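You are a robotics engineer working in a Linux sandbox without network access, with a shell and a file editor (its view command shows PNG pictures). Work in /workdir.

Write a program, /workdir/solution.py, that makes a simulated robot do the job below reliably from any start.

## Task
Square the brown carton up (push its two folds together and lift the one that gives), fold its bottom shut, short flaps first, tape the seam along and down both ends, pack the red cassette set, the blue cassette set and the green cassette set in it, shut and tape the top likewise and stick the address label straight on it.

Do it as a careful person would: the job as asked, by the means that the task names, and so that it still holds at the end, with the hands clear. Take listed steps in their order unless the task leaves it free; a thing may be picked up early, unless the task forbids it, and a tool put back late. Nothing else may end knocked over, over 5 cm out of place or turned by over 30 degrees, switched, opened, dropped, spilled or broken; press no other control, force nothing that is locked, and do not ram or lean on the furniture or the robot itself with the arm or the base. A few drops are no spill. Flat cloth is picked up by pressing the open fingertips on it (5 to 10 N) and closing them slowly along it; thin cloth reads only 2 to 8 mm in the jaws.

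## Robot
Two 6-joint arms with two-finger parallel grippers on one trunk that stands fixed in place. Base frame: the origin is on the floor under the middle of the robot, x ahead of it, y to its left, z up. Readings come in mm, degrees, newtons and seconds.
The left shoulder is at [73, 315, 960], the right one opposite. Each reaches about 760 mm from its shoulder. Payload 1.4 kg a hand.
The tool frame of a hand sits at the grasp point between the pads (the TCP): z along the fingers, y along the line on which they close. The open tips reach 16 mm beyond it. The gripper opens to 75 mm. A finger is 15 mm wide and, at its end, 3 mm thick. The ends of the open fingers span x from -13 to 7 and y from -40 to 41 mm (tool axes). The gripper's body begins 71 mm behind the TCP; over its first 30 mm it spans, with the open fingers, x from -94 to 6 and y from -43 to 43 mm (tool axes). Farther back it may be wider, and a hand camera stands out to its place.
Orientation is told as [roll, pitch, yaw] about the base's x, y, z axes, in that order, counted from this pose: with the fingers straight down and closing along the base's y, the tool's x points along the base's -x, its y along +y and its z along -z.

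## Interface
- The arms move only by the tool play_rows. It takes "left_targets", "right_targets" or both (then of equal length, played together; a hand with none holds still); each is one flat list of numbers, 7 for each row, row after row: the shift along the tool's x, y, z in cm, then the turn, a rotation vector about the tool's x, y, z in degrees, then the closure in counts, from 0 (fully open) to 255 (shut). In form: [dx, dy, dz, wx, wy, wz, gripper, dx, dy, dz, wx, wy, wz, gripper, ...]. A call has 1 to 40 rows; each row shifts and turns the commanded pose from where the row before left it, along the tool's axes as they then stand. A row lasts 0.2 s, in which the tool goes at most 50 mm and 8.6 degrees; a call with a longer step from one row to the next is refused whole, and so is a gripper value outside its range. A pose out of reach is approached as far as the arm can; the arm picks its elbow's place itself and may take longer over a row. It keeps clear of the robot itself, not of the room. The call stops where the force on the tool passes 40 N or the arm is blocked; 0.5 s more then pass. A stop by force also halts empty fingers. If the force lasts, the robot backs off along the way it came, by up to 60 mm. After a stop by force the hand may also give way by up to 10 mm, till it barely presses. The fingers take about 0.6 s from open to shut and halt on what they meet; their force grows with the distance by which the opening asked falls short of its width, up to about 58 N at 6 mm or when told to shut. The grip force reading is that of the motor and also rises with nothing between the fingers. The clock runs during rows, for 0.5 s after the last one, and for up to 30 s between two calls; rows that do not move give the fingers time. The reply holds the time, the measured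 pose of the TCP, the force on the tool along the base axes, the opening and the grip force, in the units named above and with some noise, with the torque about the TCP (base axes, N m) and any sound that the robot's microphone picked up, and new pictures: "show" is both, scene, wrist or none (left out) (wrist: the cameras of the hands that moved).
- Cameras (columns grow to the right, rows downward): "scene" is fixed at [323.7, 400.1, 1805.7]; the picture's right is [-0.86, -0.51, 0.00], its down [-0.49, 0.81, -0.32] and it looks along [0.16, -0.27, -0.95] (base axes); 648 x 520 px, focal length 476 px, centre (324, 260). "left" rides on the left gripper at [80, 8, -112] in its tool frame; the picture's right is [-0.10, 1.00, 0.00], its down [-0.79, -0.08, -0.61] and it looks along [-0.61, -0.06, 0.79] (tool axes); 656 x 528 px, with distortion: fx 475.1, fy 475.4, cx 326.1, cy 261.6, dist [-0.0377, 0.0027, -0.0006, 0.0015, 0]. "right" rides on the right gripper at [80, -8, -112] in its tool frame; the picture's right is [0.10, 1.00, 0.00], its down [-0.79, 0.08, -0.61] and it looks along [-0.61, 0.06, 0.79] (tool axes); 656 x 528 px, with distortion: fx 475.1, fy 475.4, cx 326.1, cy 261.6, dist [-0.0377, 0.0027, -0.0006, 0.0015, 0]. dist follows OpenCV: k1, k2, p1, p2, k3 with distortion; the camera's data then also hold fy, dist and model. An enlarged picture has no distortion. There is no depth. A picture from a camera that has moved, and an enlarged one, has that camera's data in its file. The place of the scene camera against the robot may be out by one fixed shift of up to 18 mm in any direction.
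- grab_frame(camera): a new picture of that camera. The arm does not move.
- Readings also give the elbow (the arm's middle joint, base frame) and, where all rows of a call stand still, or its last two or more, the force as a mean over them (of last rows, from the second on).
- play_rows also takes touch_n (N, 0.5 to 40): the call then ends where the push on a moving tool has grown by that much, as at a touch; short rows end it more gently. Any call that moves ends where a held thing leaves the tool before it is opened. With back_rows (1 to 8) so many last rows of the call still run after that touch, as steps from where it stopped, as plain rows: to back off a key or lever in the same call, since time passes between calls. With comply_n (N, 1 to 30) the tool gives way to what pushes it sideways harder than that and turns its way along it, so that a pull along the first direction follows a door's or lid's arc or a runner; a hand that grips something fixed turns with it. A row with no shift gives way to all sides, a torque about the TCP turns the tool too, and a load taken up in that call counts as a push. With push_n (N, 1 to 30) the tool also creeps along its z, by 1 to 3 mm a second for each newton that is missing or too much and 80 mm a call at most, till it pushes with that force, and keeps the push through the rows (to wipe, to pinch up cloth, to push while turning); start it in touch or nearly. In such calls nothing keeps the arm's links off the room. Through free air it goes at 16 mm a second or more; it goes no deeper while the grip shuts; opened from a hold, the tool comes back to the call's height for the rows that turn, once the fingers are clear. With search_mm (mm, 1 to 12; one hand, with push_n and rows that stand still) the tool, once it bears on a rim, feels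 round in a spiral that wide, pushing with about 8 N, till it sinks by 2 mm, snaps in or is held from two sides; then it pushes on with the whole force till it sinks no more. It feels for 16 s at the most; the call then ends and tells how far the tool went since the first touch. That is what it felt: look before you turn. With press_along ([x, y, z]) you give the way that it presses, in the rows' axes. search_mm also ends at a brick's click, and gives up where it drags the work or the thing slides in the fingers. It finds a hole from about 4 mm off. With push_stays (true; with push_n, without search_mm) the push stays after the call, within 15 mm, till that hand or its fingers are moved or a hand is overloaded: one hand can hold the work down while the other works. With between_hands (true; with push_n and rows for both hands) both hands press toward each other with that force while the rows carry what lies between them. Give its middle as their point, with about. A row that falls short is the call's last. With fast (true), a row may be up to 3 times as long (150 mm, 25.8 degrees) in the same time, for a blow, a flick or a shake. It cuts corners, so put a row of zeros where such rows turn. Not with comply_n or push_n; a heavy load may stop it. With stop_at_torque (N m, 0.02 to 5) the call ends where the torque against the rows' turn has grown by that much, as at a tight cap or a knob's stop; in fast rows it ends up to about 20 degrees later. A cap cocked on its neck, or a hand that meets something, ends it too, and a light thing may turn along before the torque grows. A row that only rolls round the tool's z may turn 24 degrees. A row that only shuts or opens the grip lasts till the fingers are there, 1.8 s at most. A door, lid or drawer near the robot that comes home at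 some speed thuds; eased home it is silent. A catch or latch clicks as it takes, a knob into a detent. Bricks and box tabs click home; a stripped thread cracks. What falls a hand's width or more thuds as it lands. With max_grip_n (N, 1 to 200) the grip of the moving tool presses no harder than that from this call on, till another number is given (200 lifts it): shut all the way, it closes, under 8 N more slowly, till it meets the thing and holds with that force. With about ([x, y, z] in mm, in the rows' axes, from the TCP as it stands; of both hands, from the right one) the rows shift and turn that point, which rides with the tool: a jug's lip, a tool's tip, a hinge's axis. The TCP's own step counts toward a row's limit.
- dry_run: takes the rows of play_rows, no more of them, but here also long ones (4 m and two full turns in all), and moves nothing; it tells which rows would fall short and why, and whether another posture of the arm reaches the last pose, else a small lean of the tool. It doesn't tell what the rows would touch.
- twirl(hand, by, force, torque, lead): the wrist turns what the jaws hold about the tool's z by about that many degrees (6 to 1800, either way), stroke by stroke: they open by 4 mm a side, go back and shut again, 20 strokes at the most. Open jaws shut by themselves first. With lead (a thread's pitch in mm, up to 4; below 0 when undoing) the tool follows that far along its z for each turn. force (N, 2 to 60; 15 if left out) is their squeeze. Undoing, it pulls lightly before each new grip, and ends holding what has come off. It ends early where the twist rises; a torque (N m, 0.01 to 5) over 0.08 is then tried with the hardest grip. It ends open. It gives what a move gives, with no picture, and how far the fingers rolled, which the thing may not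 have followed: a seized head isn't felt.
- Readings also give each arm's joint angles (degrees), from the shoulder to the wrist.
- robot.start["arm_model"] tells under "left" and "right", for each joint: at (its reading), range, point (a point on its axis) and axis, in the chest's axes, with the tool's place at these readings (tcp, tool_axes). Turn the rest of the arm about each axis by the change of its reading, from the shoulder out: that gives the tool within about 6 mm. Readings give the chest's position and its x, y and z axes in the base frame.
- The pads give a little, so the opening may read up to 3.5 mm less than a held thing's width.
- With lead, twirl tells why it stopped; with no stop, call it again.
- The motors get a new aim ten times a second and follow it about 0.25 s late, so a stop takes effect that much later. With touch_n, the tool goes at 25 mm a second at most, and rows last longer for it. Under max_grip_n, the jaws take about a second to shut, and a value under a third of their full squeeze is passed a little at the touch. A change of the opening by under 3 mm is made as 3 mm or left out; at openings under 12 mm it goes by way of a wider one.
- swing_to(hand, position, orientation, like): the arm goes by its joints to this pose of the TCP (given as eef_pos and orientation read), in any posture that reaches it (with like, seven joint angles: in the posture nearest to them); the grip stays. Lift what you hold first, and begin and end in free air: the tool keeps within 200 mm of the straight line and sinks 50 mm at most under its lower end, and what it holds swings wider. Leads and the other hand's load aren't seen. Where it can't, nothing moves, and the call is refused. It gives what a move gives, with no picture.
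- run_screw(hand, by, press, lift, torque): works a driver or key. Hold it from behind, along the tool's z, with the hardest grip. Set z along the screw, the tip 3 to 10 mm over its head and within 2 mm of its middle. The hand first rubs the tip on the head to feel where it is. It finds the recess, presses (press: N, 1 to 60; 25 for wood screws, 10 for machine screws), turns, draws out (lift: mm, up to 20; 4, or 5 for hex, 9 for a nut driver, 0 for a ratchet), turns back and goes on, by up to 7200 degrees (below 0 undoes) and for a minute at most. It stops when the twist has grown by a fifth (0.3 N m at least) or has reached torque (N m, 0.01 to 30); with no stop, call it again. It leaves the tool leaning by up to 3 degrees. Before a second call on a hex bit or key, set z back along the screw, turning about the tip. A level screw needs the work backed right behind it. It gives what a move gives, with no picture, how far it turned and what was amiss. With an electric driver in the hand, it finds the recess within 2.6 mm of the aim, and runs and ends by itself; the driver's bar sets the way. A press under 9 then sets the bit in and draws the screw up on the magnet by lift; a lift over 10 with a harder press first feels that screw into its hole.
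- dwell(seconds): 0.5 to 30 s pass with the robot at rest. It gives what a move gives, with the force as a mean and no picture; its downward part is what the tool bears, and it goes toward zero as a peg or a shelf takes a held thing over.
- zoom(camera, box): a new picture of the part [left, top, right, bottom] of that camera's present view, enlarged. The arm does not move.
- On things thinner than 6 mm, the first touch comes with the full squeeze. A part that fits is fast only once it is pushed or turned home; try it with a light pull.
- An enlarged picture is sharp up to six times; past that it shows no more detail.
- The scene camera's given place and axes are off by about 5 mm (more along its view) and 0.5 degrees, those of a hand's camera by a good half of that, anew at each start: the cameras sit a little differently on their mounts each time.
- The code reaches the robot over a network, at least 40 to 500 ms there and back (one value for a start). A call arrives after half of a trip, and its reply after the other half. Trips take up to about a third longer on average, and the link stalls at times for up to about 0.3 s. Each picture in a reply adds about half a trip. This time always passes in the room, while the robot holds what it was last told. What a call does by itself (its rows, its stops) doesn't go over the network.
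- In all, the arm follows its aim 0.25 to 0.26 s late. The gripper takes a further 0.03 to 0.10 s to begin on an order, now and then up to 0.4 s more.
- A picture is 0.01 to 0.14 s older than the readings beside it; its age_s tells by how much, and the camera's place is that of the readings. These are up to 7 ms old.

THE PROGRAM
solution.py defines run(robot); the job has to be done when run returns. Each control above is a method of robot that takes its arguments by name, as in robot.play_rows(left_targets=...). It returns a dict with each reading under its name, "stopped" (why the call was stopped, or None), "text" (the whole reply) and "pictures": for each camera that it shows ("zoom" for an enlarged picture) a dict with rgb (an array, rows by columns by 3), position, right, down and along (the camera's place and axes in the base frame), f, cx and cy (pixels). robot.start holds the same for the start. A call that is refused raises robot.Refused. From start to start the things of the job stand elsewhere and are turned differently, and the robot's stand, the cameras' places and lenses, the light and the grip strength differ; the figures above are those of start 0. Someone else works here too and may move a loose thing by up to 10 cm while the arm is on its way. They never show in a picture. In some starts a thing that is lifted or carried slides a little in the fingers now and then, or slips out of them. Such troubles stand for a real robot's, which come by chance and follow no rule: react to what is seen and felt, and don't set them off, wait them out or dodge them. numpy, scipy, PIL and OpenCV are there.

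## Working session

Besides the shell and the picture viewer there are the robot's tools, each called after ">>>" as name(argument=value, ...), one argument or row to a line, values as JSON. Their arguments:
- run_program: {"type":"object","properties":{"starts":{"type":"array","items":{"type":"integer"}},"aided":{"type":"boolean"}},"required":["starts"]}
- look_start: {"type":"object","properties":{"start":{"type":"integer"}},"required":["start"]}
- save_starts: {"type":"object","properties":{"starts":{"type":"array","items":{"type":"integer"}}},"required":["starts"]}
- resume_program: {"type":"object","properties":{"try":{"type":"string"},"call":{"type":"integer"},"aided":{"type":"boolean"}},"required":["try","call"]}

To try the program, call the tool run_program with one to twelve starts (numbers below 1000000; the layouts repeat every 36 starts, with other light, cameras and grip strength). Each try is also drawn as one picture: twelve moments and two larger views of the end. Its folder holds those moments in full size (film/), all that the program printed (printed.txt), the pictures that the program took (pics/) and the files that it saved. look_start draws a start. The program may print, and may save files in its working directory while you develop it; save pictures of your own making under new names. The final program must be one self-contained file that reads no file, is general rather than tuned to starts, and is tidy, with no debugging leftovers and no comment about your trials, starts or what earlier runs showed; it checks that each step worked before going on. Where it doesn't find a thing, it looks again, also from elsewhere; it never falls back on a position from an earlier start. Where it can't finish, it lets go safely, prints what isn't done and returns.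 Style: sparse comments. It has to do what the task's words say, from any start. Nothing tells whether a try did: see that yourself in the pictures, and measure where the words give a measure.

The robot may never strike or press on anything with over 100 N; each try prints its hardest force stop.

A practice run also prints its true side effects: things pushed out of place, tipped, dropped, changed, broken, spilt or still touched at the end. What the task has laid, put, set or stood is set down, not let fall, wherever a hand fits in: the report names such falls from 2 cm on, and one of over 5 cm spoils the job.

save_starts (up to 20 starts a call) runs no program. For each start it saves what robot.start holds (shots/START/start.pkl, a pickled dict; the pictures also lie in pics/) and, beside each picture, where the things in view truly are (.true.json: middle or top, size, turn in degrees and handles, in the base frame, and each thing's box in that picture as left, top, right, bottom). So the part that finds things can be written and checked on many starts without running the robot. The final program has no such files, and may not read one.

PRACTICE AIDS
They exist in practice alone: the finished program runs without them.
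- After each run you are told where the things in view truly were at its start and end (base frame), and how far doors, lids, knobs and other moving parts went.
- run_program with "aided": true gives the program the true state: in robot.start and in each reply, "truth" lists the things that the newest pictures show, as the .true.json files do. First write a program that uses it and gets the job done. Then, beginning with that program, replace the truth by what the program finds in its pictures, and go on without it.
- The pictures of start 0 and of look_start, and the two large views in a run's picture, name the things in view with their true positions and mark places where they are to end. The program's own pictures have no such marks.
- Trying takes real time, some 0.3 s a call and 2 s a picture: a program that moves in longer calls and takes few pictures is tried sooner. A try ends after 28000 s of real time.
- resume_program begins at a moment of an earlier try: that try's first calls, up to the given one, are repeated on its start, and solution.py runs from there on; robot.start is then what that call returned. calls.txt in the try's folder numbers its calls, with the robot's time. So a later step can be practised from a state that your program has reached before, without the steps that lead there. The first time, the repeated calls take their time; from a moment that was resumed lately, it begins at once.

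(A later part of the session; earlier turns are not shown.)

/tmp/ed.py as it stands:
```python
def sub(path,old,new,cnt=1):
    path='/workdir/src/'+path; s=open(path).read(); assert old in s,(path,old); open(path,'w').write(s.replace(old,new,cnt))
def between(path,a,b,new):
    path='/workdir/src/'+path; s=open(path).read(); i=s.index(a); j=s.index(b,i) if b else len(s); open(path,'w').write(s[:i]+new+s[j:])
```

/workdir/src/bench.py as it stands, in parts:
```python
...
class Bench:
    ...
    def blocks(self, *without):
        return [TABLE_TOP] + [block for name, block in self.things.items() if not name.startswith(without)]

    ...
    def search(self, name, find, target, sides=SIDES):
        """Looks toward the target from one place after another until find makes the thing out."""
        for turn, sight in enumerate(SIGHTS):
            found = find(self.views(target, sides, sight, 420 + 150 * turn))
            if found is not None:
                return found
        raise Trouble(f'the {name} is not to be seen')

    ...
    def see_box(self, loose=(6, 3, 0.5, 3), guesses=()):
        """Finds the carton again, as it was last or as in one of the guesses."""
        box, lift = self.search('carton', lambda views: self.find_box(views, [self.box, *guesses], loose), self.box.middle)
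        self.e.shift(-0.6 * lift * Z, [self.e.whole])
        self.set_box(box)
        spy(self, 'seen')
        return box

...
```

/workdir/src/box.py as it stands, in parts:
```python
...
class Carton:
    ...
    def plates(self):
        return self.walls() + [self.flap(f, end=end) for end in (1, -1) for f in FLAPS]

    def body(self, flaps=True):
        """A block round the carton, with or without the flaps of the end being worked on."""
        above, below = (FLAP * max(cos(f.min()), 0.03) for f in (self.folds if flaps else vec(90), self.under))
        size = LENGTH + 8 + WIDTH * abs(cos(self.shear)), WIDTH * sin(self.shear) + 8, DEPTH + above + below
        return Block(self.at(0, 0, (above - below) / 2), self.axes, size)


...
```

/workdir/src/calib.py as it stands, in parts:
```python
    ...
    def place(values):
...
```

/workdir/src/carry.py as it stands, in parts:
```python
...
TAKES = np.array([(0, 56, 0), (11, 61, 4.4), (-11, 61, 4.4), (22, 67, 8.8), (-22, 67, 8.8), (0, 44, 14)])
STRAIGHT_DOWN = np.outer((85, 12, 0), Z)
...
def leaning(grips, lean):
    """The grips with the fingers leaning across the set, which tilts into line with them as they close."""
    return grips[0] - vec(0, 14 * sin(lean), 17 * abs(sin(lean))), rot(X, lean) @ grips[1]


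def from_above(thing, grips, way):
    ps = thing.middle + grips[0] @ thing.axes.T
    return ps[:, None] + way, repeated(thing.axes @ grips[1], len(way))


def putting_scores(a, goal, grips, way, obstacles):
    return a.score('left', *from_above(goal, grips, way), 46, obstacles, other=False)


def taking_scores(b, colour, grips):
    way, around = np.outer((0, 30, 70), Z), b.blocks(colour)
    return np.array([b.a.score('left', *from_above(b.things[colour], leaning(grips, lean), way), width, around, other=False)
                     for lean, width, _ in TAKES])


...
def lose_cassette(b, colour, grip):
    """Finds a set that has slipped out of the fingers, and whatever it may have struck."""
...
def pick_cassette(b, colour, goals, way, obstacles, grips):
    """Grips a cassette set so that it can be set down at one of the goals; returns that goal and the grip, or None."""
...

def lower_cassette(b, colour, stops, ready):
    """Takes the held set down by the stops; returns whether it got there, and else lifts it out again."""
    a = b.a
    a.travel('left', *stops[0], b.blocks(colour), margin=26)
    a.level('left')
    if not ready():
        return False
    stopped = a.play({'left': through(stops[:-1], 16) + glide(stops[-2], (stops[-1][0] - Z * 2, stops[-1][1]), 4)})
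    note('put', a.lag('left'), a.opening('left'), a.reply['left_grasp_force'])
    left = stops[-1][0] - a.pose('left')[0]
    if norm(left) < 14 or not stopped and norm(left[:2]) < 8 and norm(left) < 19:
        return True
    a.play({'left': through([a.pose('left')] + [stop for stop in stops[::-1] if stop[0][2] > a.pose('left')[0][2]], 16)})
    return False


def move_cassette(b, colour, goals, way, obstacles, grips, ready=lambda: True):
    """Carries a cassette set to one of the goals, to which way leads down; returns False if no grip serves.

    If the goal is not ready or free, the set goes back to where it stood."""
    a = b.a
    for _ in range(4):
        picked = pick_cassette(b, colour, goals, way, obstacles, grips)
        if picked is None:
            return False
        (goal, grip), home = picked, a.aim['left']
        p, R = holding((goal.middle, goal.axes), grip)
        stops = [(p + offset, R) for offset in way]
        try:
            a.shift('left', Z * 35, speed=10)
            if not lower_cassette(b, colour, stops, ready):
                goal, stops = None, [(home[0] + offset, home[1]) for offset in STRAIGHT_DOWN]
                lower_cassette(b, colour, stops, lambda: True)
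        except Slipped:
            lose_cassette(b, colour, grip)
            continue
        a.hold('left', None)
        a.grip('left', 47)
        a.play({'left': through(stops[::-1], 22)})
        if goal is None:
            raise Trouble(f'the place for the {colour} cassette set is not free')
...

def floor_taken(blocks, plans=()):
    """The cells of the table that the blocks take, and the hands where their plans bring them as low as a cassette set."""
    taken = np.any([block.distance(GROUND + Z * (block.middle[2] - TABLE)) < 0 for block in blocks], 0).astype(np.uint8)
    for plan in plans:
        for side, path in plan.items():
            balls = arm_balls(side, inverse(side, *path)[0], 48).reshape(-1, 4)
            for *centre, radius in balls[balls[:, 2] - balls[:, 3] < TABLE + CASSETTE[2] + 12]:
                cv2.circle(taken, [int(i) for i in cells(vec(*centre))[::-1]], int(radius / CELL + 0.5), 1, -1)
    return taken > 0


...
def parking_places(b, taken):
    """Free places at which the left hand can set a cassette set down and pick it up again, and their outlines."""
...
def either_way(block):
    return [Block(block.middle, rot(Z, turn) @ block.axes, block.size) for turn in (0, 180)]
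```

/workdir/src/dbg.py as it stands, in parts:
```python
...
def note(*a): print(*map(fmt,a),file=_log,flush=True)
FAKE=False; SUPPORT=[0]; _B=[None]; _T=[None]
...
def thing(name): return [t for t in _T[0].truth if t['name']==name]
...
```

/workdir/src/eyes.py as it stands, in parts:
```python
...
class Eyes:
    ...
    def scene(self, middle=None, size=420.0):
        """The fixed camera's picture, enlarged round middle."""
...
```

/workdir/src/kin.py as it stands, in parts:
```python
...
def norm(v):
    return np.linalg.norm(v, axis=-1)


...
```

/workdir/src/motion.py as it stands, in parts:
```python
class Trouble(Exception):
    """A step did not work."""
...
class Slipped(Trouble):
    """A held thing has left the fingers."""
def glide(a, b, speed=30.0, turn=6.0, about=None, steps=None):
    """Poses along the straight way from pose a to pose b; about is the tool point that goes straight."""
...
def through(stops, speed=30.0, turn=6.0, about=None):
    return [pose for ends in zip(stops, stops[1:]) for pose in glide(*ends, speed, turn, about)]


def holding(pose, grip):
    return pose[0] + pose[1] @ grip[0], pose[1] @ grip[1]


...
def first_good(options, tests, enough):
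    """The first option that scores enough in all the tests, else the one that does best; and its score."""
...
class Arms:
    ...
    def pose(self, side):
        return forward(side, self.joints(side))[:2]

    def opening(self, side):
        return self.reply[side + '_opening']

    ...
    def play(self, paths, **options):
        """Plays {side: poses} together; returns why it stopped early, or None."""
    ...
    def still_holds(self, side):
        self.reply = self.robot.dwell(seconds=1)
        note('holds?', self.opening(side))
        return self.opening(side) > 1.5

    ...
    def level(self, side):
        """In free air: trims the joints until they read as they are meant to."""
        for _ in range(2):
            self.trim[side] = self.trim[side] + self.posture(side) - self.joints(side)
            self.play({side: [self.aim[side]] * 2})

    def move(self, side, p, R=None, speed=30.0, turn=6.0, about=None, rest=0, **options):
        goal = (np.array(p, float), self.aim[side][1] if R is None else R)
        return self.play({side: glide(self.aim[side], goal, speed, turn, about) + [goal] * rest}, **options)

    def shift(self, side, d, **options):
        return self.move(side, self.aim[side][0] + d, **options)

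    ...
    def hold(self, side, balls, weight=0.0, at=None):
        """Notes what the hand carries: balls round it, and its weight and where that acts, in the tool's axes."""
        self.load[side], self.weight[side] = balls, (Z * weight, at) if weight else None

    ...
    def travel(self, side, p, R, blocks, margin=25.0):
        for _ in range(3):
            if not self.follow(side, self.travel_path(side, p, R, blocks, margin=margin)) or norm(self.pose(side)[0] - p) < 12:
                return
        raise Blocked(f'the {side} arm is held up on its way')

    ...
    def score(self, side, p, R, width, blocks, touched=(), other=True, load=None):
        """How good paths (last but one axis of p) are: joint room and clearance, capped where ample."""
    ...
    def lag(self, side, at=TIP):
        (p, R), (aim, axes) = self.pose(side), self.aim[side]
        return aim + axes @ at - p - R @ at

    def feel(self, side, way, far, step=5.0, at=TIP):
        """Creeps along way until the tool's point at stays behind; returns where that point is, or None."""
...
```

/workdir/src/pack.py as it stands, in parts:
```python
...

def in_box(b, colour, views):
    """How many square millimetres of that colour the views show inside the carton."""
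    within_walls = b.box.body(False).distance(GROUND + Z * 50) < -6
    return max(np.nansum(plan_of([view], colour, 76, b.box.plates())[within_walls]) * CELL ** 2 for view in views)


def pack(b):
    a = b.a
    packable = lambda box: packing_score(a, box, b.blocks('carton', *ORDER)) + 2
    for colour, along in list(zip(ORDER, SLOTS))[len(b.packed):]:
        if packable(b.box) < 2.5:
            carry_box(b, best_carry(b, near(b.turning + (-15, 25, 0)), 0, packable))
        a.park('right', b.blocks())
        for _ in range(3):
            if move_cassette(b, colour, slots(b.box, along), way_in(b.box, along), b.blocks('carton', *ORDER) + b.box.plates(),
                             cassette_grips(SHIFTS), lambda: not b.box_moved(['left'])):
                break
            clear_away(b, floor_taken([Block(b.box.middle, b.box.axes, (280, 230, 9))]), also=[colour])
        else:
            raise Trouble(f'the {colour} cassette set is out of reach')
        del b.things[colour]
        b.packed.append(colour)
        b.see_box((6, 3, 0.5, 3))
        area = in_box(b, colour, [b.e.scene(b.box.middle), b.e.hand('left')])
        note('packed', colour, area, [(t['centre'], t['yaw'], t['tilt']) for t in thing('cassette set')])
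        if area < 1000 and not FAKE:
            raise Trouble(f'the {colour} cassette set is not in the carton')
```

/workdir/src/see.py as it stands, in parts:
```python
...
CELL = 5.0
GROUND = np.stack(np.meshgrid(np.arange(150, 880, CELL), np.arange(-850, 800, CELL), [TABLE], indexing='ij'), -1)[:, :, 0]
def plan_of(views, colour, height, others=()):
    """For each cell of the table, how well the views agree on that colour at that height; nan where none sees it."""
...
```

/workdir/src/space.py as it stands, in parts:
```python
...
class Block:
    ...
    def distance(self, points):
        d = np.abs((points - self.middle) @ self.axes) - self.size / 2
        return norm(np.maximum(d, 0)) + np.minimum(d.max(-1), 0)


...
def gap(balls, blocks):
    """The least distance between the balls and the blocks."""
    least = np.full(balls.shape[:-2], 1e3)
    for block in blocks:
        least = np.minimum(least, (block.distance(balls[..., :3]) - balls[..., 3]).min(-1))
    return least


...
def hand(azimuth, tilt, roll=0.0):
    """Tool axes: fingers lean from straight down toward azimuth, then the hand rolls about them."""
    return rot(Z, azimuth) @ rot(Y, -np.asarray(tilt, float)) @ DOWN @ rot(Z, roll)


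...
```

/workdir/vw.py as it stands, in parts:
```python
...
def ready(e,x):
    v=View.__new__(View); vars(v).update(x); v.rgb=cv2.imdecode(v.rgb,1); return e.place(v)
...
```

View /tmp/m.png

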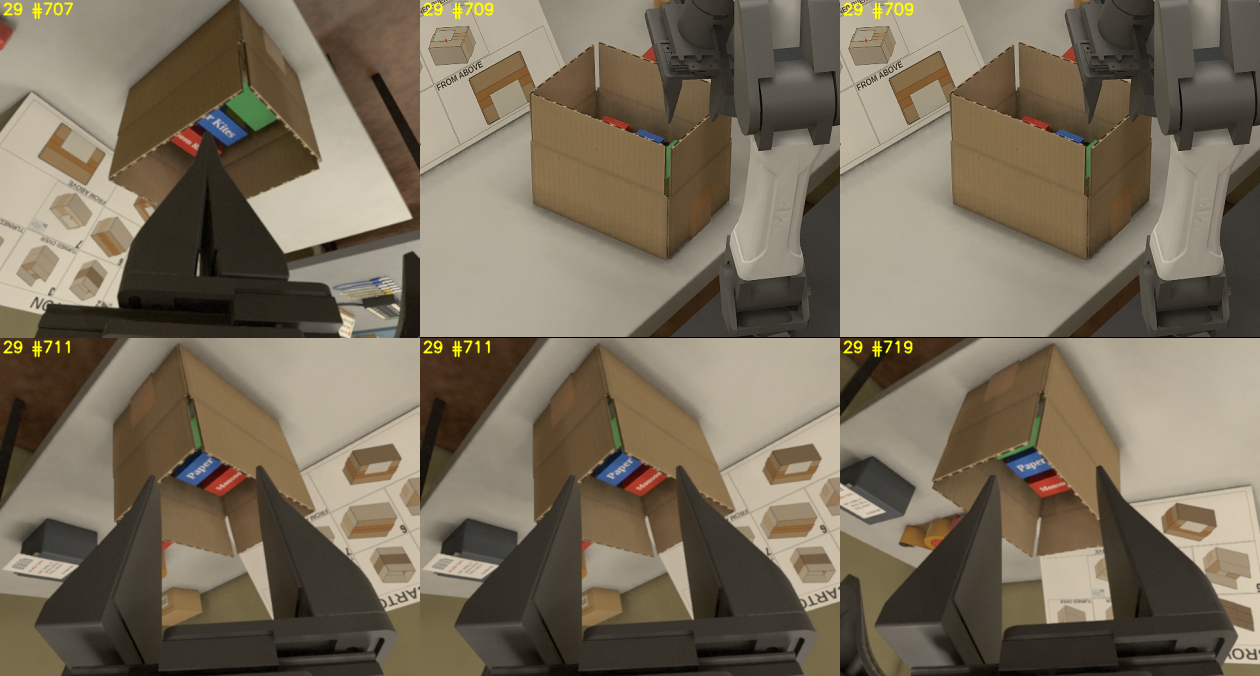

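```bash
cd /workdir && cat > /tmp/e3.py <<'EOF'
from ed import *
between('pack.py','def in_box(','def pack(b)','''def in_box(b, colour, views):
    """The area of that colour that the views show inside the carton; None if it is too small for a cassette set."""
    within_walls = b.box.body(False).distance(GROUND + Z * 50) < -6
    area = max(np.nansum(plan_of([view], colour, 76, b.box.plates())[within_walls]) * CELL ** 2 for view in views)
    note('packed', colour, area, [(t['centre'], t['yaw'], t['tilt']) for t in thing('cassette set')])
    return area if area > 900 or FAKE else None


''')
between('pack.py',"        del b.things[colour]\n",None,'''        b.see_box((6, 3, 0.5, 3))
        if in_box(b, colour, [b.e.scene(b.box.middle), b.e.hand('left')]) is None:
            b.search(f'{colour} cassette set', lambda views: in_box(b, colour, views), b.box.middle + Z * 30)
        del b.things[colour]
        b.packed.append(colour)
''')
sub('carry.py','''    return np.array([b.a.score('left', *from_above(b.things[colour], leaning(grips, lean), way), width, around, other=False)
                     for lean, width, _ in TAKES])''','''    swings = 7 * np.outer(np.abs(TAKES[:, 0]) > 15, grips[0][:, 0] != 0)
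    return np.array([b.a.score('left', *from_above(b.things[colour], leaning(grips, lean), way), width, around, other=False)
                     for lean, width, _ in TAKES]) - swings''')
sub('carry.py','''def taking_scores(b, colour, grips):
''','''def taking_scores(b, colour, grips):
    """For each way to come down and each grip. Taken both aslant and off its middle, a set may swing in the fingers."""
''')
between('carry.py','def lower_cassette(','def floor_taken(','''def lower_cassette(b, colour, stops, ready):
    """Takes the held set down by the stops; returns whether it got there, and else lifts it out again."""
    a = b.a
    a.travel('left', *stops[0], b.blocks(colour), margin=26)
    a.level('left')
    if not ready():
        return False
    stopped = a.play({'left': through(stops[:-1], 16) + glide(stops[-2], (stops[-1][0] - Z * 2, stops[-1][1]), 4)})
    note('put', a.lag('left'), a.opening('left'), a.reply['left_grasp_force'])
    left = stops[-1][0] - a.pose('left')[0]
    if norm(left) < 14 or not stopped and norm(left[:2]) < 8 and norm(left) < 19:
        return True
    a.play({'left': through([a.pose('left')] + [stop for stop in stops[::-1] if stop[0][2] > a.pose('left')[0][2]], 16)})
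    return False


def set_aside(b, colour, grip):
    """Lowers the held set onto free table near where it stood."""
    a, home, around = b.a, b.things[colour], b.blocks(colour)
    places, outlines = parking_places(b, floor_taken([b.things['carton']]))
    places = sorted(itertools.compress(places, gap(outlines, around[1:]) > 30), key=lambda p: norm(p.middle - home.middle))
    fits = lambda place: putting_scores(a, place, (grip[0][None], grip[1][None]), STRAIGHT_DOWN, around)[0]
    b.things[colour] = place = first_good((turned for p in (home, *places) for turned in either_way(p)), [fits], 4)[0]
    p, R = holding((place.middle, place.axes), grip)
    a.travel('left', p + STRAIGHT_DOWN[0], R, around)
    a.move('left', p + Z * 35, speed=12)
    a.feel('left', -Z, 45, 4)


def move_cassette(b, colour, goals, way, obstacles, grips, ready=lambda: True):
    """Carries a cassette set to one of the goals, to which way leads down; returns False if no grip serves.

    If the goal is not ready or free, the set is put aside."""
    a = b.a
    for _ in range(4):
        picked = pick_cassette(b, colour, goals, way, obstacles, grips)
        if picked is None:
            return False
        goal, grip = picked
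        p, R = holding((goal.middle, goal.axes), grip)
        stops = [(p + offset, R) for offset in way]
        try:
            a.shift('left', Z * 35, speed=10)
            there = lower_cassette(b, colour, stops, ready)
            if not there:
                set_aside(b, colour, grip)
        except Slipped:
            lose_cassette(b, colour, grip)
            continue
        a.hold('left', None)
        a.grip('left', 47)
        if not there:
            a.shift('left', Z * 85, speed=22)
            raise Trouble(f'the place for the {colour} cassette set is not free')
        a.play({'left': through(stops[::-1], 22)})
        b.things[colour] = goal
        return True
    raise Trouble(f'the {colour} cassette set keeps slipping')


''')
EOF
PYTHONPATH=. python3 /tmp/e3.py; for s in 121 123 125 129 131; do echo == $s; grep -B7 -A7 -E 'held thing|force on' runs/084_start$s/log.txt | cut -c1-190; done
```

```text
== 121
bring [476.9  67.7 -88.4] [477.   68.  -88.5] True 1
clear green (green blue) 732 377 377
pick green 0 [ 0. 56.  0.] [ 0.  0. 26.] [ 0.  0. -1.] 13.0 [249.5 440. ]
put [-0.1  1.7  0.7] 36.5 8.9
clear blue (blue) 732 354 348
pick blue 0 [ 0. 56.  0.] [ 0.  0. 26.] [ 0.  0. -1.] 13.0 [409.5 400. ]
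   call 129 heard: thud
STOP 210.0 stopped in row 9 (left hand): the held thing left the tool; the commanded pose is now the measured one
holds? 0.0
right blue 5 2.5 [ 0. -1.  0.] [449.5 401.8 783.6]
right blue 5 2.5 [ 0. -1.  0.] [449.5 441.8 783.6]
pick blue 0 [ 0. 56.  0.] [ 0.  0. 26.] [ 0.  0. -1.] 13.0 [409.5 400. ]
put [ 0.3  0.2 -3.9] 36.2 15.2
  seen [478.9  -2.2 746.2] -88.5 2.1 [0. 0. 0. 0.] | W 2.0  ([489.5   1.5 746.5]) ((-88.0 0))
bring [477.1  67.8 -88.5] [477.   68.  -88.5] True 1
== 123
  lift -1.8 (97.5)
  seen [484.7  39.1 790. ] -19.6 91.7 [85.1 82.7 38.6 28.1] | W 87.6 Bb:90 Fb:90 Lb:90 Bt:29 Ft:40 Lt:88 Rt:88 ([480.  40. 790.]) ((-20.0 90))
== checkpoint 10 call 624 t 1143.8 cpu 214.1
>> 11 tape the top
gun [ 555.  -255.2  -85. ] [ 553.2 -255.6  -83.9]
gun reach 0.0 8.0
gun lifted 21.8
STOP 1161.3 stopped in row 4 (right hand): the held thing left the tool; the commanded pose is now the measured one
holds? 0.0
  lift -0.3 (98.6)
  seen [483.6  39.6 790. ] -19.5 92.0 [84.7 80.1 37.  28.1] | W 87.6 Bb:90 Fb:90 Lb:90 Bt:29 Ft:40 Lt:88 Rt:88 ([480.  40. 790.]) ((-20.0 90))
gun [ 541.4 -200.5  -59.9] [ 543.8 -204.   -61.1]
gun reach 0.0 2.5
gun lifted 21.8
hold 8.0 [[-0.77 -0.   -0.64] [ 0.    1.    0.  ] [ 0.64  0.   -0.77]]
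== 125
moved? [ 2.8  0.  -0.7  0.3] 91.1 450
put [-1.3  0.3 -3.8] 36.5 8.7
  lift -0.9 (98.3)
  seen [436.2 101.  789.2] 10.3 90.4 [-1.3  0.3  0.8 -0.1] | W 89.7 Bb:90 Fb:90 Rb:90 ([449.5 100.  790. ]) ((-170.0 90))
packed red 3554.0 (((501.0 111.0 783.0) -80.0 0) ((480.0 577.0 776.0) -150.0 0) ((364.0 520.0 776.0) -90.0 0))
pick blue 1 [ 0. 56.  0.] [-28.   0.  26.] [ 0.12  0.   -0.99] 8.2 [436.2 101. ]
   call 492 heard: thud
STOP 971.2 stopped in row 6 (left hand): the held thing left the tool; the commanded pose is now the measured one
holds? 0.0
right blue 5 2.5 [ 0. -1.  0.] [509.5 441.8 783.6]
pick blue 1 [ 0. 56.  0.] [-28.   0.  26.] [ 0.12  0.   -0.99] 8.2 [436.2 101. ]
moved? [ 0.2 -1.3 -1.8 -0.6] 84.6 520
put [ 0.5  0.7 -1.5] 36.5 13.0
  lift -0.6 (97.5)
  seen [436.9 100.5 789.2] 10.3 90.2 [-1.1 -0.1  0.2  0.2] | W 89.7 Bb:90 Fb:90 Rb:90 ([449.5 100.  790. ]) ((-170.0 90))
--
  #623 second (l (-1 -6 -2) (7 5 0) 3.0) (r (0 -5 -23) (-5 -18 32) 0.0)
  lift -0.8 (98.7)
  seen [484.4  41.2 790. ] -19.1 90.2 [83.  92.2 36.7 29.9] | W 89.7 Bb:90 Fb:90 Rb:90 Bt:37 Ft:31 Lt:85 Rt:86 ([497.5  40.  790. ]) ((161.0 90))
== checkpoint 10 call 635 t 1241.2 cpu 178.9
>> 11 tape the top
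gun [ 632.  -256.2  -85.1] [ 629.  -251.4  -85.8]
gun reach 13.0 3.0
STOP 1256.8 stopped in row 2 (right hand): the held thing left the tool; the commanded pose is now the measured one
holds? 21.8
gun lifted 21.8
hold 8.0 [[-0.77  0.   -0.64] [-0.    1.   -0.  ] [ 0.64 -0.   -0.77]]
moved? [ 0.1 -1.3 -2.7  0.2] 81.1 1110
  #655 held (l (-26 18 -23) (-1 0 12) 49.5) (r (0 0 -1) (1 0 -4) 21.8)
tips [-19.9  -2.6  51.3]
seam -1.0 1.0 0.4
== 129
pick red 4 [ 0. 56.  0.] [ 0.  0. 26.] [ 0.  0. -1.] 13.0 [309.5 360. ]
put [-0.9 -1.5 -2.7] 36.8 9.8
clear blue (blue green) 632 534 534
pick blue 4 [ 0. 56.  0.] [ 0.  0. 26.] [ 0.  0. -1.] 11.6 [489.5 400. ]
put [ 0.1 -1.2 -1.2] 36.3 14.9
clear green (green) 632 373 373
pick green 1 [ 0. 56.  0.] [ 0.  0. 26.] [-0.21  0.   -0.98] 13.0 [449.5 460. ]
STOP 249.1 stopped in row 4 (left hand): the held thing left the tool; the commanded pose is now the measured one
holds? 11.7
put [-1.8  0.3 -0.3] 0.0 43.6
slide 13.6 [ 441.9    8.6 -114. ] [460.  85. -98.]
moved? [-0.9  2.1  2.1  0. ] 80.5 2150
  seen [449.4  12.2 746.1] -99.7 2 [0. 0. 0. 0.] | W 2.0  ([450.5  10.  746.5]) ((-100.0 0))
bring [461.1  81.1 -99.7] [460.  85. -98.] True 1
== checkpoint 2 call 183 t 301.8 cpu 59.3
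--
under 4.1 [336.1 -19.7   4.9] [  -0.6 -110.6    3.4]
  #231 lifted (l (-15 4 -15) (0 0 7) 74.3) (r (2 -1 1) (0 0 -1) 0.0)
  seen [455.8  14.2 746.1] -99.6 2 [0. 0. 0. 0.] | W 2.0  ([456.   12.  746.5]) ((-100.0 0))
bring [467.5  83.2 -99.6] [460.  85. -98.] True 1
push 14.0 ([ 0.05 -0.32 -0.95] [ 0.1  -0.02 -0.99])
resync left [-0.4  1.5 -0.2 -4.1 12.1 -3.8]
moved? [-0.14 -0.04 -1.01 -0.07] 74.8 1510
STOP 420.4 stopped in row 24 (left hand): the force on the tool passed its limit at 45 N (the readings are from after the stop); the commanded pose is now the measured one
  #262 over (l (0 0 0) (2 -1 7) 0.0) (r (0 0 0) (1 1 0) 0.0)
resync left [-0.8  0.4 -2.   1.1 -1.   0.4]
  seen [459.5  34.5 746.1] -98.4 2 [0. 0. 0. 0.] | W 2.0  ([460.5  32.  746.5]) ((-99.0 0))
glance green [449.5 460.  776. ] [545.7 305.2 758.5]
bring [469.7 103.7 -98.4] [460.  85. -98.] True 1
clear blue (blue green) 564 484 484
pick blue 2 [ 0. 56.  0.] [ 0.  0. 26.] [ 0.  0. -1.] 9.9 [489.5 420. ]
== 131
  lift 0.1 (94.3)
  seen [474.3 -47.  859. ] -38.0 89.3 [84.9 92.  37.3 48. ] | W 89.9 Bb:40 Fb:46 Lb:86 Rb:86 Bt:1 ([475.  -45.5 859. ]) ((-38.0 90))
== checkpoint 6 call 352 t 557.9 cpu 92.5
>> 7 tape the bottom
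gun [ 586.4 -349.5  -83.9] [ 588.7 -346.4  -84.4]
gun reach 2.7 7.5
gun lifted 21.9
STOP 576.0 stopped in row 4 (right hand): the held thing left the tool; the commanded pose is now the measured one
holds? 0.0
  lift -0.4 (93.9)
  seen [474.5 -46.3 859. ] -38.2 89.6 [83.5 90.8 37.4 56.1] | W 89.9 Bb:40 Fb:46 Lb:86 Rb:86 Bt:1 ([475.  -45.5 859. ]) ((-38.0 90))
gun [ 595.5 -353.9  -86. ] [ 594.8 -349.5  -89.9]
gun reach 5.3 7.0
gun lifted 21.9
hold 8.0 [[-0.77 -0.   -0.64] [ 0.    1.    0.  ] [ 0.64  0.   -0.77]]
```

```bash
cd /workdir && cat > /tmp/e4.py <<'EOF'
from ed import *
sub('motion.py','''        self.reply = self.robot.dwell(seconds=1)
        note('holds?', self.opening(side))
''','''        """Lets the fingers come to rest and returns whether something is between them."""
        for _ in range(4):
            width, self.reply = self.opening(side), self.robot.dwell(seconds=1)
            if width - self.opening(side) < 1:
                break
        note('holds?', self.opening(side))
''')
sub('carry.py','''    left = stops[-1][0] - a.pose('left')[0]
''','''    if a.opening('left') < 20:
        raise Slipped('the cassette set has left the fingers')
    left = stops[-1][0] - a.pose('left')[0]
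''')
EOF
PYTHONPATH=. python3 /tmp/e4.py; SPY=0 ./mk3.sh 12 - && cp solution.py /tmp/full.py && SOL=/tmp/full.py OMP_NUM_THREADS=1 python3 fake.py 14 24; grep -E '^pick|clear' /tmp/fk/14.txt | tail -8; cat src/flat.py
```

```text
14 ok 55s cpu 829s sim 0 !!
24 ok 113s cpu 787s sim 2 !!
clear red (red) 81 19 19
pick red 1 [ 0. 56.  0.] [ 0.  0. 26.] [-0.21  0.   -0.98] 13.0 [474.5 520. ]
pick red 0 [ 0. 56.  0.] [18.  0. 26.] [-0.24  0.   -0.97] 2.9 [484.8  42.8]
pick blue 1 [ 0. 56.  0.] [-28.   0.  26.] [ 0.24  0.   -0.97] 5.9 [434.6  34. ]
pick green 1 [-22.   67.    8.8] [-18.   0.  26.] [ 0.24  0.   -0.97] -5.0 [384.3  25.1]
clear green (green) 854 854 854
pick green 0 [-22.   67.    8.8] [ 0.  0. 26.] [ 0.42  0.   -0.91] 1.9 [574.5 320. ]
pick green 1 [ 0. 56.  0.] [-18.   0.  26.] [ 0.24  0.   -0.97] 3.0 [384.3  25.1]
PARTING, LEDGE = np.arange(2, 28, 2.5), 98.0


def flat_point(pose, along, across, height=0.0):
    """A point by its distance from the flat carton's left fold, from the middle of its walls and from the table."""
    local = np.stack(np.broadcast_arrays(np.subtract(along, 100), across, height), -1)
    return vec(*pose[:2], TABLE) + local @ rot(Z, pose[2]).T


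def flat_pose(box):
    return vec(*(box.wall((1, -1))[0][:2]), bearing(box.axes[:, 0]))


def lower_tip(R):
    """The end of the lower finger of an open hand."""
    return vec(0, -40.5 * np.sign(R[2, 1]), 16)


def parting_plan(a, pose, blocks):
    """The left hand on the lowest flap's ledge and the right hand raising the right fold a little: score and paths."""
    yaw, angles = pose[2], PARTING
    tips = flat_point(pose, 200 + 135 * cos(angles) + 4.7 * sin(angles), -15, 135 * sin(angles) - 4.7 * cos(angles))
    azimuth, roll = np.array(list(itertools.product((-30, -15, -45, 0), (70, -90))), float).T
    Rs = repeated(hand(yaw + 180 + azimuth, 45, roll), len(angles))
    ends = np.r_[flat_point(pose, 365, -15, (6, 40)), tips[-1:]] - Rs[:, :3] @ TIP
    score = a.score('right', ends, Rs[:, :3], 0, blocks[1:], blocks[:1], other=False)
    plans = {'right': (np.minimum(score, 10) - np.abs(azimuth + 30) / 20 - (roll < 0), tips - Rs @ TIP, Rs)}
    Rs = repeated(hands([yaw + 90], (50, 46), [90]), len(angles))
    ps = flat_point(pose, LEDGE, np.linspace(-135, -110, len(angles)), 4) - Rs @ lower_tip(Rs[0, 0])
    plans['left'] = np.minimum(a.score('left', ps, Rs, 75, blocks[1:], blocks[:1], other=False), (10, 9)), ps, Rs
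    return a.pair(plans, (75, 0))


def pushing_plan(a, pose, shear, blocks):
    """A fingertip against each fold while the right one rises, till the walls are well past square."""
    u, angles = heading(pose[2]), np.r_[np.linspace(min(shear, 50), 60, 13), np.arange(65, 123, 5)]
    late = np.clip((angles - 60) / 30, 0, 1)
    radius = 140 - 15 * late
    tips = {'left': flat_point(pose, np.full(len(angles), -6), 0, 4),
            'right': flat_point(pose, 208 + radius * cos(angles), 0, radius * sin(angles) + np.maximum(14 * late - 10, 6 - radius * sin(angles)))}
    leans = {'left': np.interp(angles, (45, 120), (18, 58)), 'right': np.interp(angles, (75, 120), (0, -25))}
    tilt, roll = np.array(list(itertools.product((0, -10, -20, -30, -40, 10), (90, -90))), float).T[..., None]
    plans = {}
    for side in SIDES:
        Rs = rot(u, -tilt * np.interp(angles, (10, 100), (0.6, 1))) @ hand(pose[2], leans[side], roll)
        ps = tips[side] - Rs @ TIP
        plans[side] = a.score(side, ps[:, ::4], Rs[:, ::4], 0, blocks[1:], blocks[:1], other=False) - np.abs(tilt[:, 0]) / 10, ps, Rs
    return *a.pair(plans), angles


def flat_block(pose, spare=0.0):
    """The flat carton, with room beyond its left fold for the walls to lean over."""
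    return Block(flat_point(pose, 170 - spare / 2, 0, 40), pose[2], (345 + spare, 245, 80))


def opening_tests(b):
    a, fixed = b.a, b.blocks('carton', *ORDER)
    return (lambda pose: min(gap(outline(flat_block(pose, 85)), fixed[1:]) - 5,
                             inside(b.table, flat_point(pose, (0, 115, 340), (-100, -145, -100))).min()) / 2,
            lambda pose: parting_plan(a, pose, fixed)[0], lambda pose: pushing_plan(a, pose, 12, fixed)[0],
            lambda pose: standing_plan(a, lying(*pose, 65), b.standing, fixed)[0])


def opening_place(b):
    """The pose at which the flat carton is best opened and stood up."""
    now, sets = flat_pose(b.box), np.array([outline(b.things[c]) for c in ORDER])
    poses = [now] + [vec(x, y, yaw) for x in range(420, 541, 20) for y in range(-90, 301, 25) for yaw in (-90, -82, -98, -75, -105, -60)]
    cost = lambda p: (norm(p[:2] - (465, 70)) / 60 + abs(p[2] + 90) / 15 + (p is not now) * (2 + norm(p - now) / 150)
                      + (gap(sets, [flat_block(p, 170)]) < 0).sum() * (0.7 + max(0, p[1] + 520 - b.table[1]) / 30))
    pose, score = first_good(sorted(poses, key=cost), opening_tests(b), 7)
    note('opening', pose, score)
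    return pose


def slide_track(b, goal, blocks):
    """Poses along which the flat carton can slide to the goal."""
    now, random = flat_pose(b.box), np.random.default_rng(0)
    goal = vec(*goal[:2], now[2] + wrap(goal[2] - now[2]))
    rim = outline(Block((70, 0, TABLE + 10), 0, (340, 240, 0)), 25)[:, :3]

    def clear(poses):
        points = np.pad(poses[:, None, :2], ((0, 0), (0, 0), (0, 1))) + rim @ np.swapaxes(rot(Z, poses[:, 2]), 1, 2)
        return np.minimum(gap(np.pad(points, ((0, 0), (0, 0), (0, 1))), blocks), inside(b.table, points.mean(1), (100, 150)))

    ends, options = clear(np.array([now, goal])), []
    for attempt in range(300):
        between = now + (goal - now) * random.uniform(0.2, 0.8, 3) + random.normal(0, (40, 70, 8)) if attempt else (now + goal) / 2
        legs = [np.linspace(p, q, int(max(norm(q[:2] - p[:2]) / 12, abs(q[2] - p[2]) / 3)) + 2) for p, q in ((now, between), (between, goal))]
        track = np.concatenate([legs[0], legs[1][1:]])
        need = np.minimum(22, (ends + 1.5 * np.abs(np.arange(len(track))[:, None] - (0, len(track) - 1))).min(1))
        options.append((len(track) + 5 * max(0, (need - clear(track)).max() - 1), attempt, track))
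    return min(options)[2]


def slide(b, track):
    """Presses on the flat carton with both hands and moves it along the track."""
    a, plans, turn, height = b.a, {}, -track[len(track) // 2, 2], WIDTH * sin(b.box.shear)
    for side in SIDES:
        Rs = repeated(hands(range(-90, 91, 30), (8, 25, 42), range(-90, 91, 45)), len(track))
        points = [np.clip(170 * heading(turn - 90 * SIGN[side] + d), (-140, -95, 0), (140, 95, 0)) * f for d in (0, -30, 30) for f in (1, 0.7)]
        tips = np.array([[flat_point(pose, 170 + x, y, 11) for pose in track] for x, y, _ in points])
        ps, Rs = (tips[:, None] - Rs @ TIP).reshape(-1, len(track), 3), np.tile(Rs, (len(points), 1, 1, 1))
        checked = np.linspace(0, len(track) - 1, 4).astype(int)[[0, 0, 1, 2, 3]]
        score = np.minimum(a.score(side, ps[:, checked] + np.outer((20 + height, 0, 0, 0, 0), Z), Rs[:, checked], 0, b.blocks('carton'), other=False), 7)
        on_table = np.repeat(inside(b.table, tips).min(1) > 20, len(ps) // len(points))
        plans[side] = score - 20 * ~on_table - 4 * Rs[:, 0, 2, 2] + np.repeat(norm(points) / 60, len(ps) // len(points)), ps, Rs
    score, plans = a.pair(plans, count=60)
    note('slide', score, track[0], track[-1])
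    a.travel_both({s: (ps[0] + Z * (20 + height), Rs[0]) for s, (ps, Rs) in plans.items()}, (0, 0), b.blocks())
    if b.box_moved():
        return
    paths = {}
    for side, (ps, Rs) in plans.items():
        a.shift(side, -Z * (8 + height), speed=15)
        touch = a.feel(side, -Z, 30)
        drop = Z * (touch - ps[0] - Rs[0] @ TIP)[2] if touch is not None else 0
        paths[side] = [braced(side, p + drop, R, -Z * 8) for p, R in zip(ps, Rs)]
        a.move(side, *paths[side][0], speed=5)
    a.play({s: path + [(path[-1][0] + 7 * unit(path[-1][0] - path[-2][0]), path[-1][1])] for s, path in paths.items()})
    a.play({s: glide(a.aim[s], (ps[-1] + Z * 45, Rs[-1]), 12) for s, (ps, Rs) in plans.items()})
    b.set_box(lying(*track[-1], b.box.shear))


def see_lying(b, *shears):
    """Finds the lying carton again; its walls may stand at any of these angles."""
    pose, others = flat_pose(b.box), b.solids('carton')

    def find(views):
        fitted = lambda guesses: best_fit(lambda k: lying(*k).plates(), guesses, (10, 10, 4, 5), views, 'card', others, 10, least=0.72)
        found, guesses = fitted([(*pose, shear) for shear in shears]), []
        for shear in shears if found is None else ():
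            for x, y, yaw in locate([(plan_of(views, 'card', 10 + 70 * sin(shear), others), (200 + 140 * cos(shear), 240))], count=1):
                yaw = pose[2] + wrap(yaw - pose[2], 180)
                guesses.append((*(vec(x, y, 0) - 70 * cos(shear) * heading(yaw))[:2], yaw, shear))
        return fitted(guesses) if guesses else found

    found = b.search('carton', find, b.box.middle)
    b.set_box(lying(*found[:3], max(found[3], 2)))
    spy(b, 'seen')


def bring_carton(b):
    """Clears the cassette sets away and slides the flat carton to where it can be opened."""
    a, fixed = b.a, b.blocks('carton', *ORDER)
    for _ in range(7):
        glance(b)
        now = flat_pose(b.box)
        off = norm((now - b.opening)[:2]) + 2 * abs(wrap(now[2] - b.opening[2]))
        stays = off < 8 or first_good([now], opening_tests(b), 9)[1] > off / 25 - 0.5
        track = [now] if stays else slide_track(b, b.opening, fixed[1:])
        blocks = [flat_block(track[-1], 85)] + [flat_block(pose) for pose in track] + [Block(b.spot.middle, b.spot.axes, (300, 240, 9))]
        blocks += [Block(b.standing.middle, yaw, (380, 158, 9)) for yaw in (0, 45, 90, 135)]
        taken = floor_taken(blocks, [parting_plan(a, track[-1], fixed)[1], pushing_plan(a, track[-1], 12, fixed)[1]])
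        note('bring', now, b.opening, stays, len(track))
        cleared = clear_away(b, taken, turning_floor(b, b.spot))
        if not stays:
            slide(b, track[np.abs(track[:, 2] - track[0, 2]) <= 62])
        elif not cleared:
            return
        see_lying(b, b.box.shear, 2)
    raise Trouble('the carton does not get to where it can be opened')


def touch_table(a, side, at=TIP):
    """Lowers a fingertip onto the table; returns the height at which it reads there."""
    a.shift(side, -Z * (a.point(side, at)[2] - TABLE - 22), speed=8)
    touch = a.feel(side, -Z, 40, 4, at)
    if touch is None:
        raise Trouble('the table is not where it was seen')
    a.move(side, touch + Z * 7 - a.aim[side][1] @ at, speed=6)
    return touch[2] - TABLE


def find_ledge(a, pose, R):
    """Slides a left fingertip in over the lowest flap, which stands out a little, and sets it down there."""
    at = lower_tip(R)
    level, height = touch_table(a, 'left', at), 5.3
    for attempt in range(5):
        for across in (-135, -123, -117, -111 + 2 * attempt):
            tip = flat_point(pose, LEDGE, across, level + height)
            a.move('left', tip - R @ at + a.lag('left', at) * (across > -130), speed=5)
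            a.settle('left', tip, at, 0.7, Z)
        tip = a.feel('left', -Z, 15, 3, at)
        landing = 0 if tip is None else tip[2] - TABLE - level
        note('ledge', level, height, landing, (a.point('left', at) - flat_point(pose, LEDGE, 0)) @ rot(Z, pose[2]))
        if 1.5 < landing < 5.5:
            return tip
        height += 1.2 * np.sign(3.5 - landing)
        a.shift('left', -R[:, 2] * 16, speed=6)
    return None


def part_layers(b):
    """Flat, the folds take more push than these arms have: holds the lowest flap down and raises the right fold a little."""
    a, pose = b.a, flat_pose(b.box)
    score, plans = parting_plan(a, pose, b.blocks('carton'))
    lean, (ps, Rs), u = plans['left'][1][0], plans['right'], heading(pose[2])
    note('part', score, Rs[0][:, 2], lean[:, 2])
    at = lower_tip(lean)
    a.travel_both({'left': (flat_point(pose, LEDGE, -135, 35) - lean @ at, lean), 'right': (flat_point(pose, 365, -15, 35) - Rs[0] @ TIP, Rs[0])},
                  (75, 0), b.blocks())
    if b.box_moved():
        return False
    for side in SIDES:
        a.level(side)
    level, tip = touch_table(a, 'right'), find_ledge(a, pose, lean)
    if tip is not None:
        a.move('left', *braced('left', tip + Z * 2 - lean @ at, lean, -Z * 11, at), speed=3)
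        low = flat_point(pose, 352, -15, level + 1)
        a.move('right', low - Rs[0] @ TIP, speed=6)
        a.settle('right', low)
        trim = a.lag('right') + Z * level
        path = [braced('right', p + trim, R, -4 * (u * cos(angle) + Z * sin(angle))) for p, R, angle in zip(ps, Rs, PARTING)]
        a.move('right', *path[0], speed=5)
        note('under', level, (a.point('right') - flat_point(pose, 0, 0)) @ rot(Z, pose[2]), (a.point('left', at) - flat_point(pose, LEDGE, 0)) @ rot(Z, pose[2]))
        a.play({'right': path + path[-1:] * 10})
        spy(b, 'lifted')
        a.play({'right': path[:4:-1] + [(ps[5] + trim + u * 25, Rs[0])]})
        a.move('left', tip + Z * 3 - heading(pose[2] + 90) * 4 - lean @ at, lean, speed=4)
        a.shift('left', Z * 4 - heading(pose[2] + 90) * 14, speed=6)
    a.play({s: glide(a.aim[s], (a.aim[s][0] - a.aim[s][1][:, 2] * 50, a.aim[s][1])) for s in SIDES})
    return tip is not None


def push_folds(b):
    """Pushes the two folds together and lifts the right one as it gives."""
    a, pose = b.a, flat_pose(b.box)
    score, plans, angles = pushing_plan(a, pose, b.box.shear, b.blocks('carton'))
    note('push', score, [Rs[0][:, 2] for _, Rs in plans.values()])
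    inward = {s: heading(pose[2]) * -SIGN[s] for s in SIDES}
    a.travel_both({s: (ps[0] - inward[s] * 22 + Z * 30, Rs[0]) for s, (ps, Rs) in plans.items()}, (0, 0), b.blocks())
    if b.box_moved():
        return False
    a.level('left')
    lift = {'left': Z * (touch_table(a, 'left') - 4), 'right': Z * 3}
    a.play({s: glide(a.aim[s], (ps[0] - inward[s] * 15 + lift[s], Rs[0]), 8) for s, (ps, Rs) in plans.items()})
    pushes = np.minimum(11, 3.6 / sin(np.minimum(angles, 90)))
    paths = {s: [braced(s, p + lift[s], R, inward[s] * f - Z * 5 * (s == 'left')) for p, R, f in zip(ps, Rs, pushes)] for s, (ps, Rs) in plans.items()}
    a.play({s: glide(a.aim[s], path[0], 4) for s, path in paths.items()})
    a.play({s: path[:1] * 2 + path + path[-1:] * 10 for s, path in paths.items()})
    spy(b, 'over')
    ps, Rs = plans['right']
    a.play({'right': list(zip(ps, Rs))[:10:-2] + [(ps[10] + Z * 50 - inward['right'] * 20, Rs[10])]})
    a.shift('left', Z * 30 - inward['left'] * 30)
    return True


def make_room(b):
    see_lying(b, 2)
    bring_carton(b)


def open_carton(b):
    """Opens the flat carton into a tube that lies on its front wall."""
    parted = False
    for _ in range(9):
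        bring_carton(b)
        pose, before = flat_pose(b.box), b.box.shear
        if before < 9 and not parted:
            parted = part_layers(b)
            see_lying(b, 6, 14)
            continue
        if push_folds(b):
            b.things['carton'], parted = Block(flat_point(pose, 130, 0, 75), pose[2], (280, 250, 150)), False
            see_lying(b, 60, 45, 25, before)
        else:
            see_lying(b, before)
        if b.box.shear > 48:
            return
    raise Trouble('the carton does not open')
```

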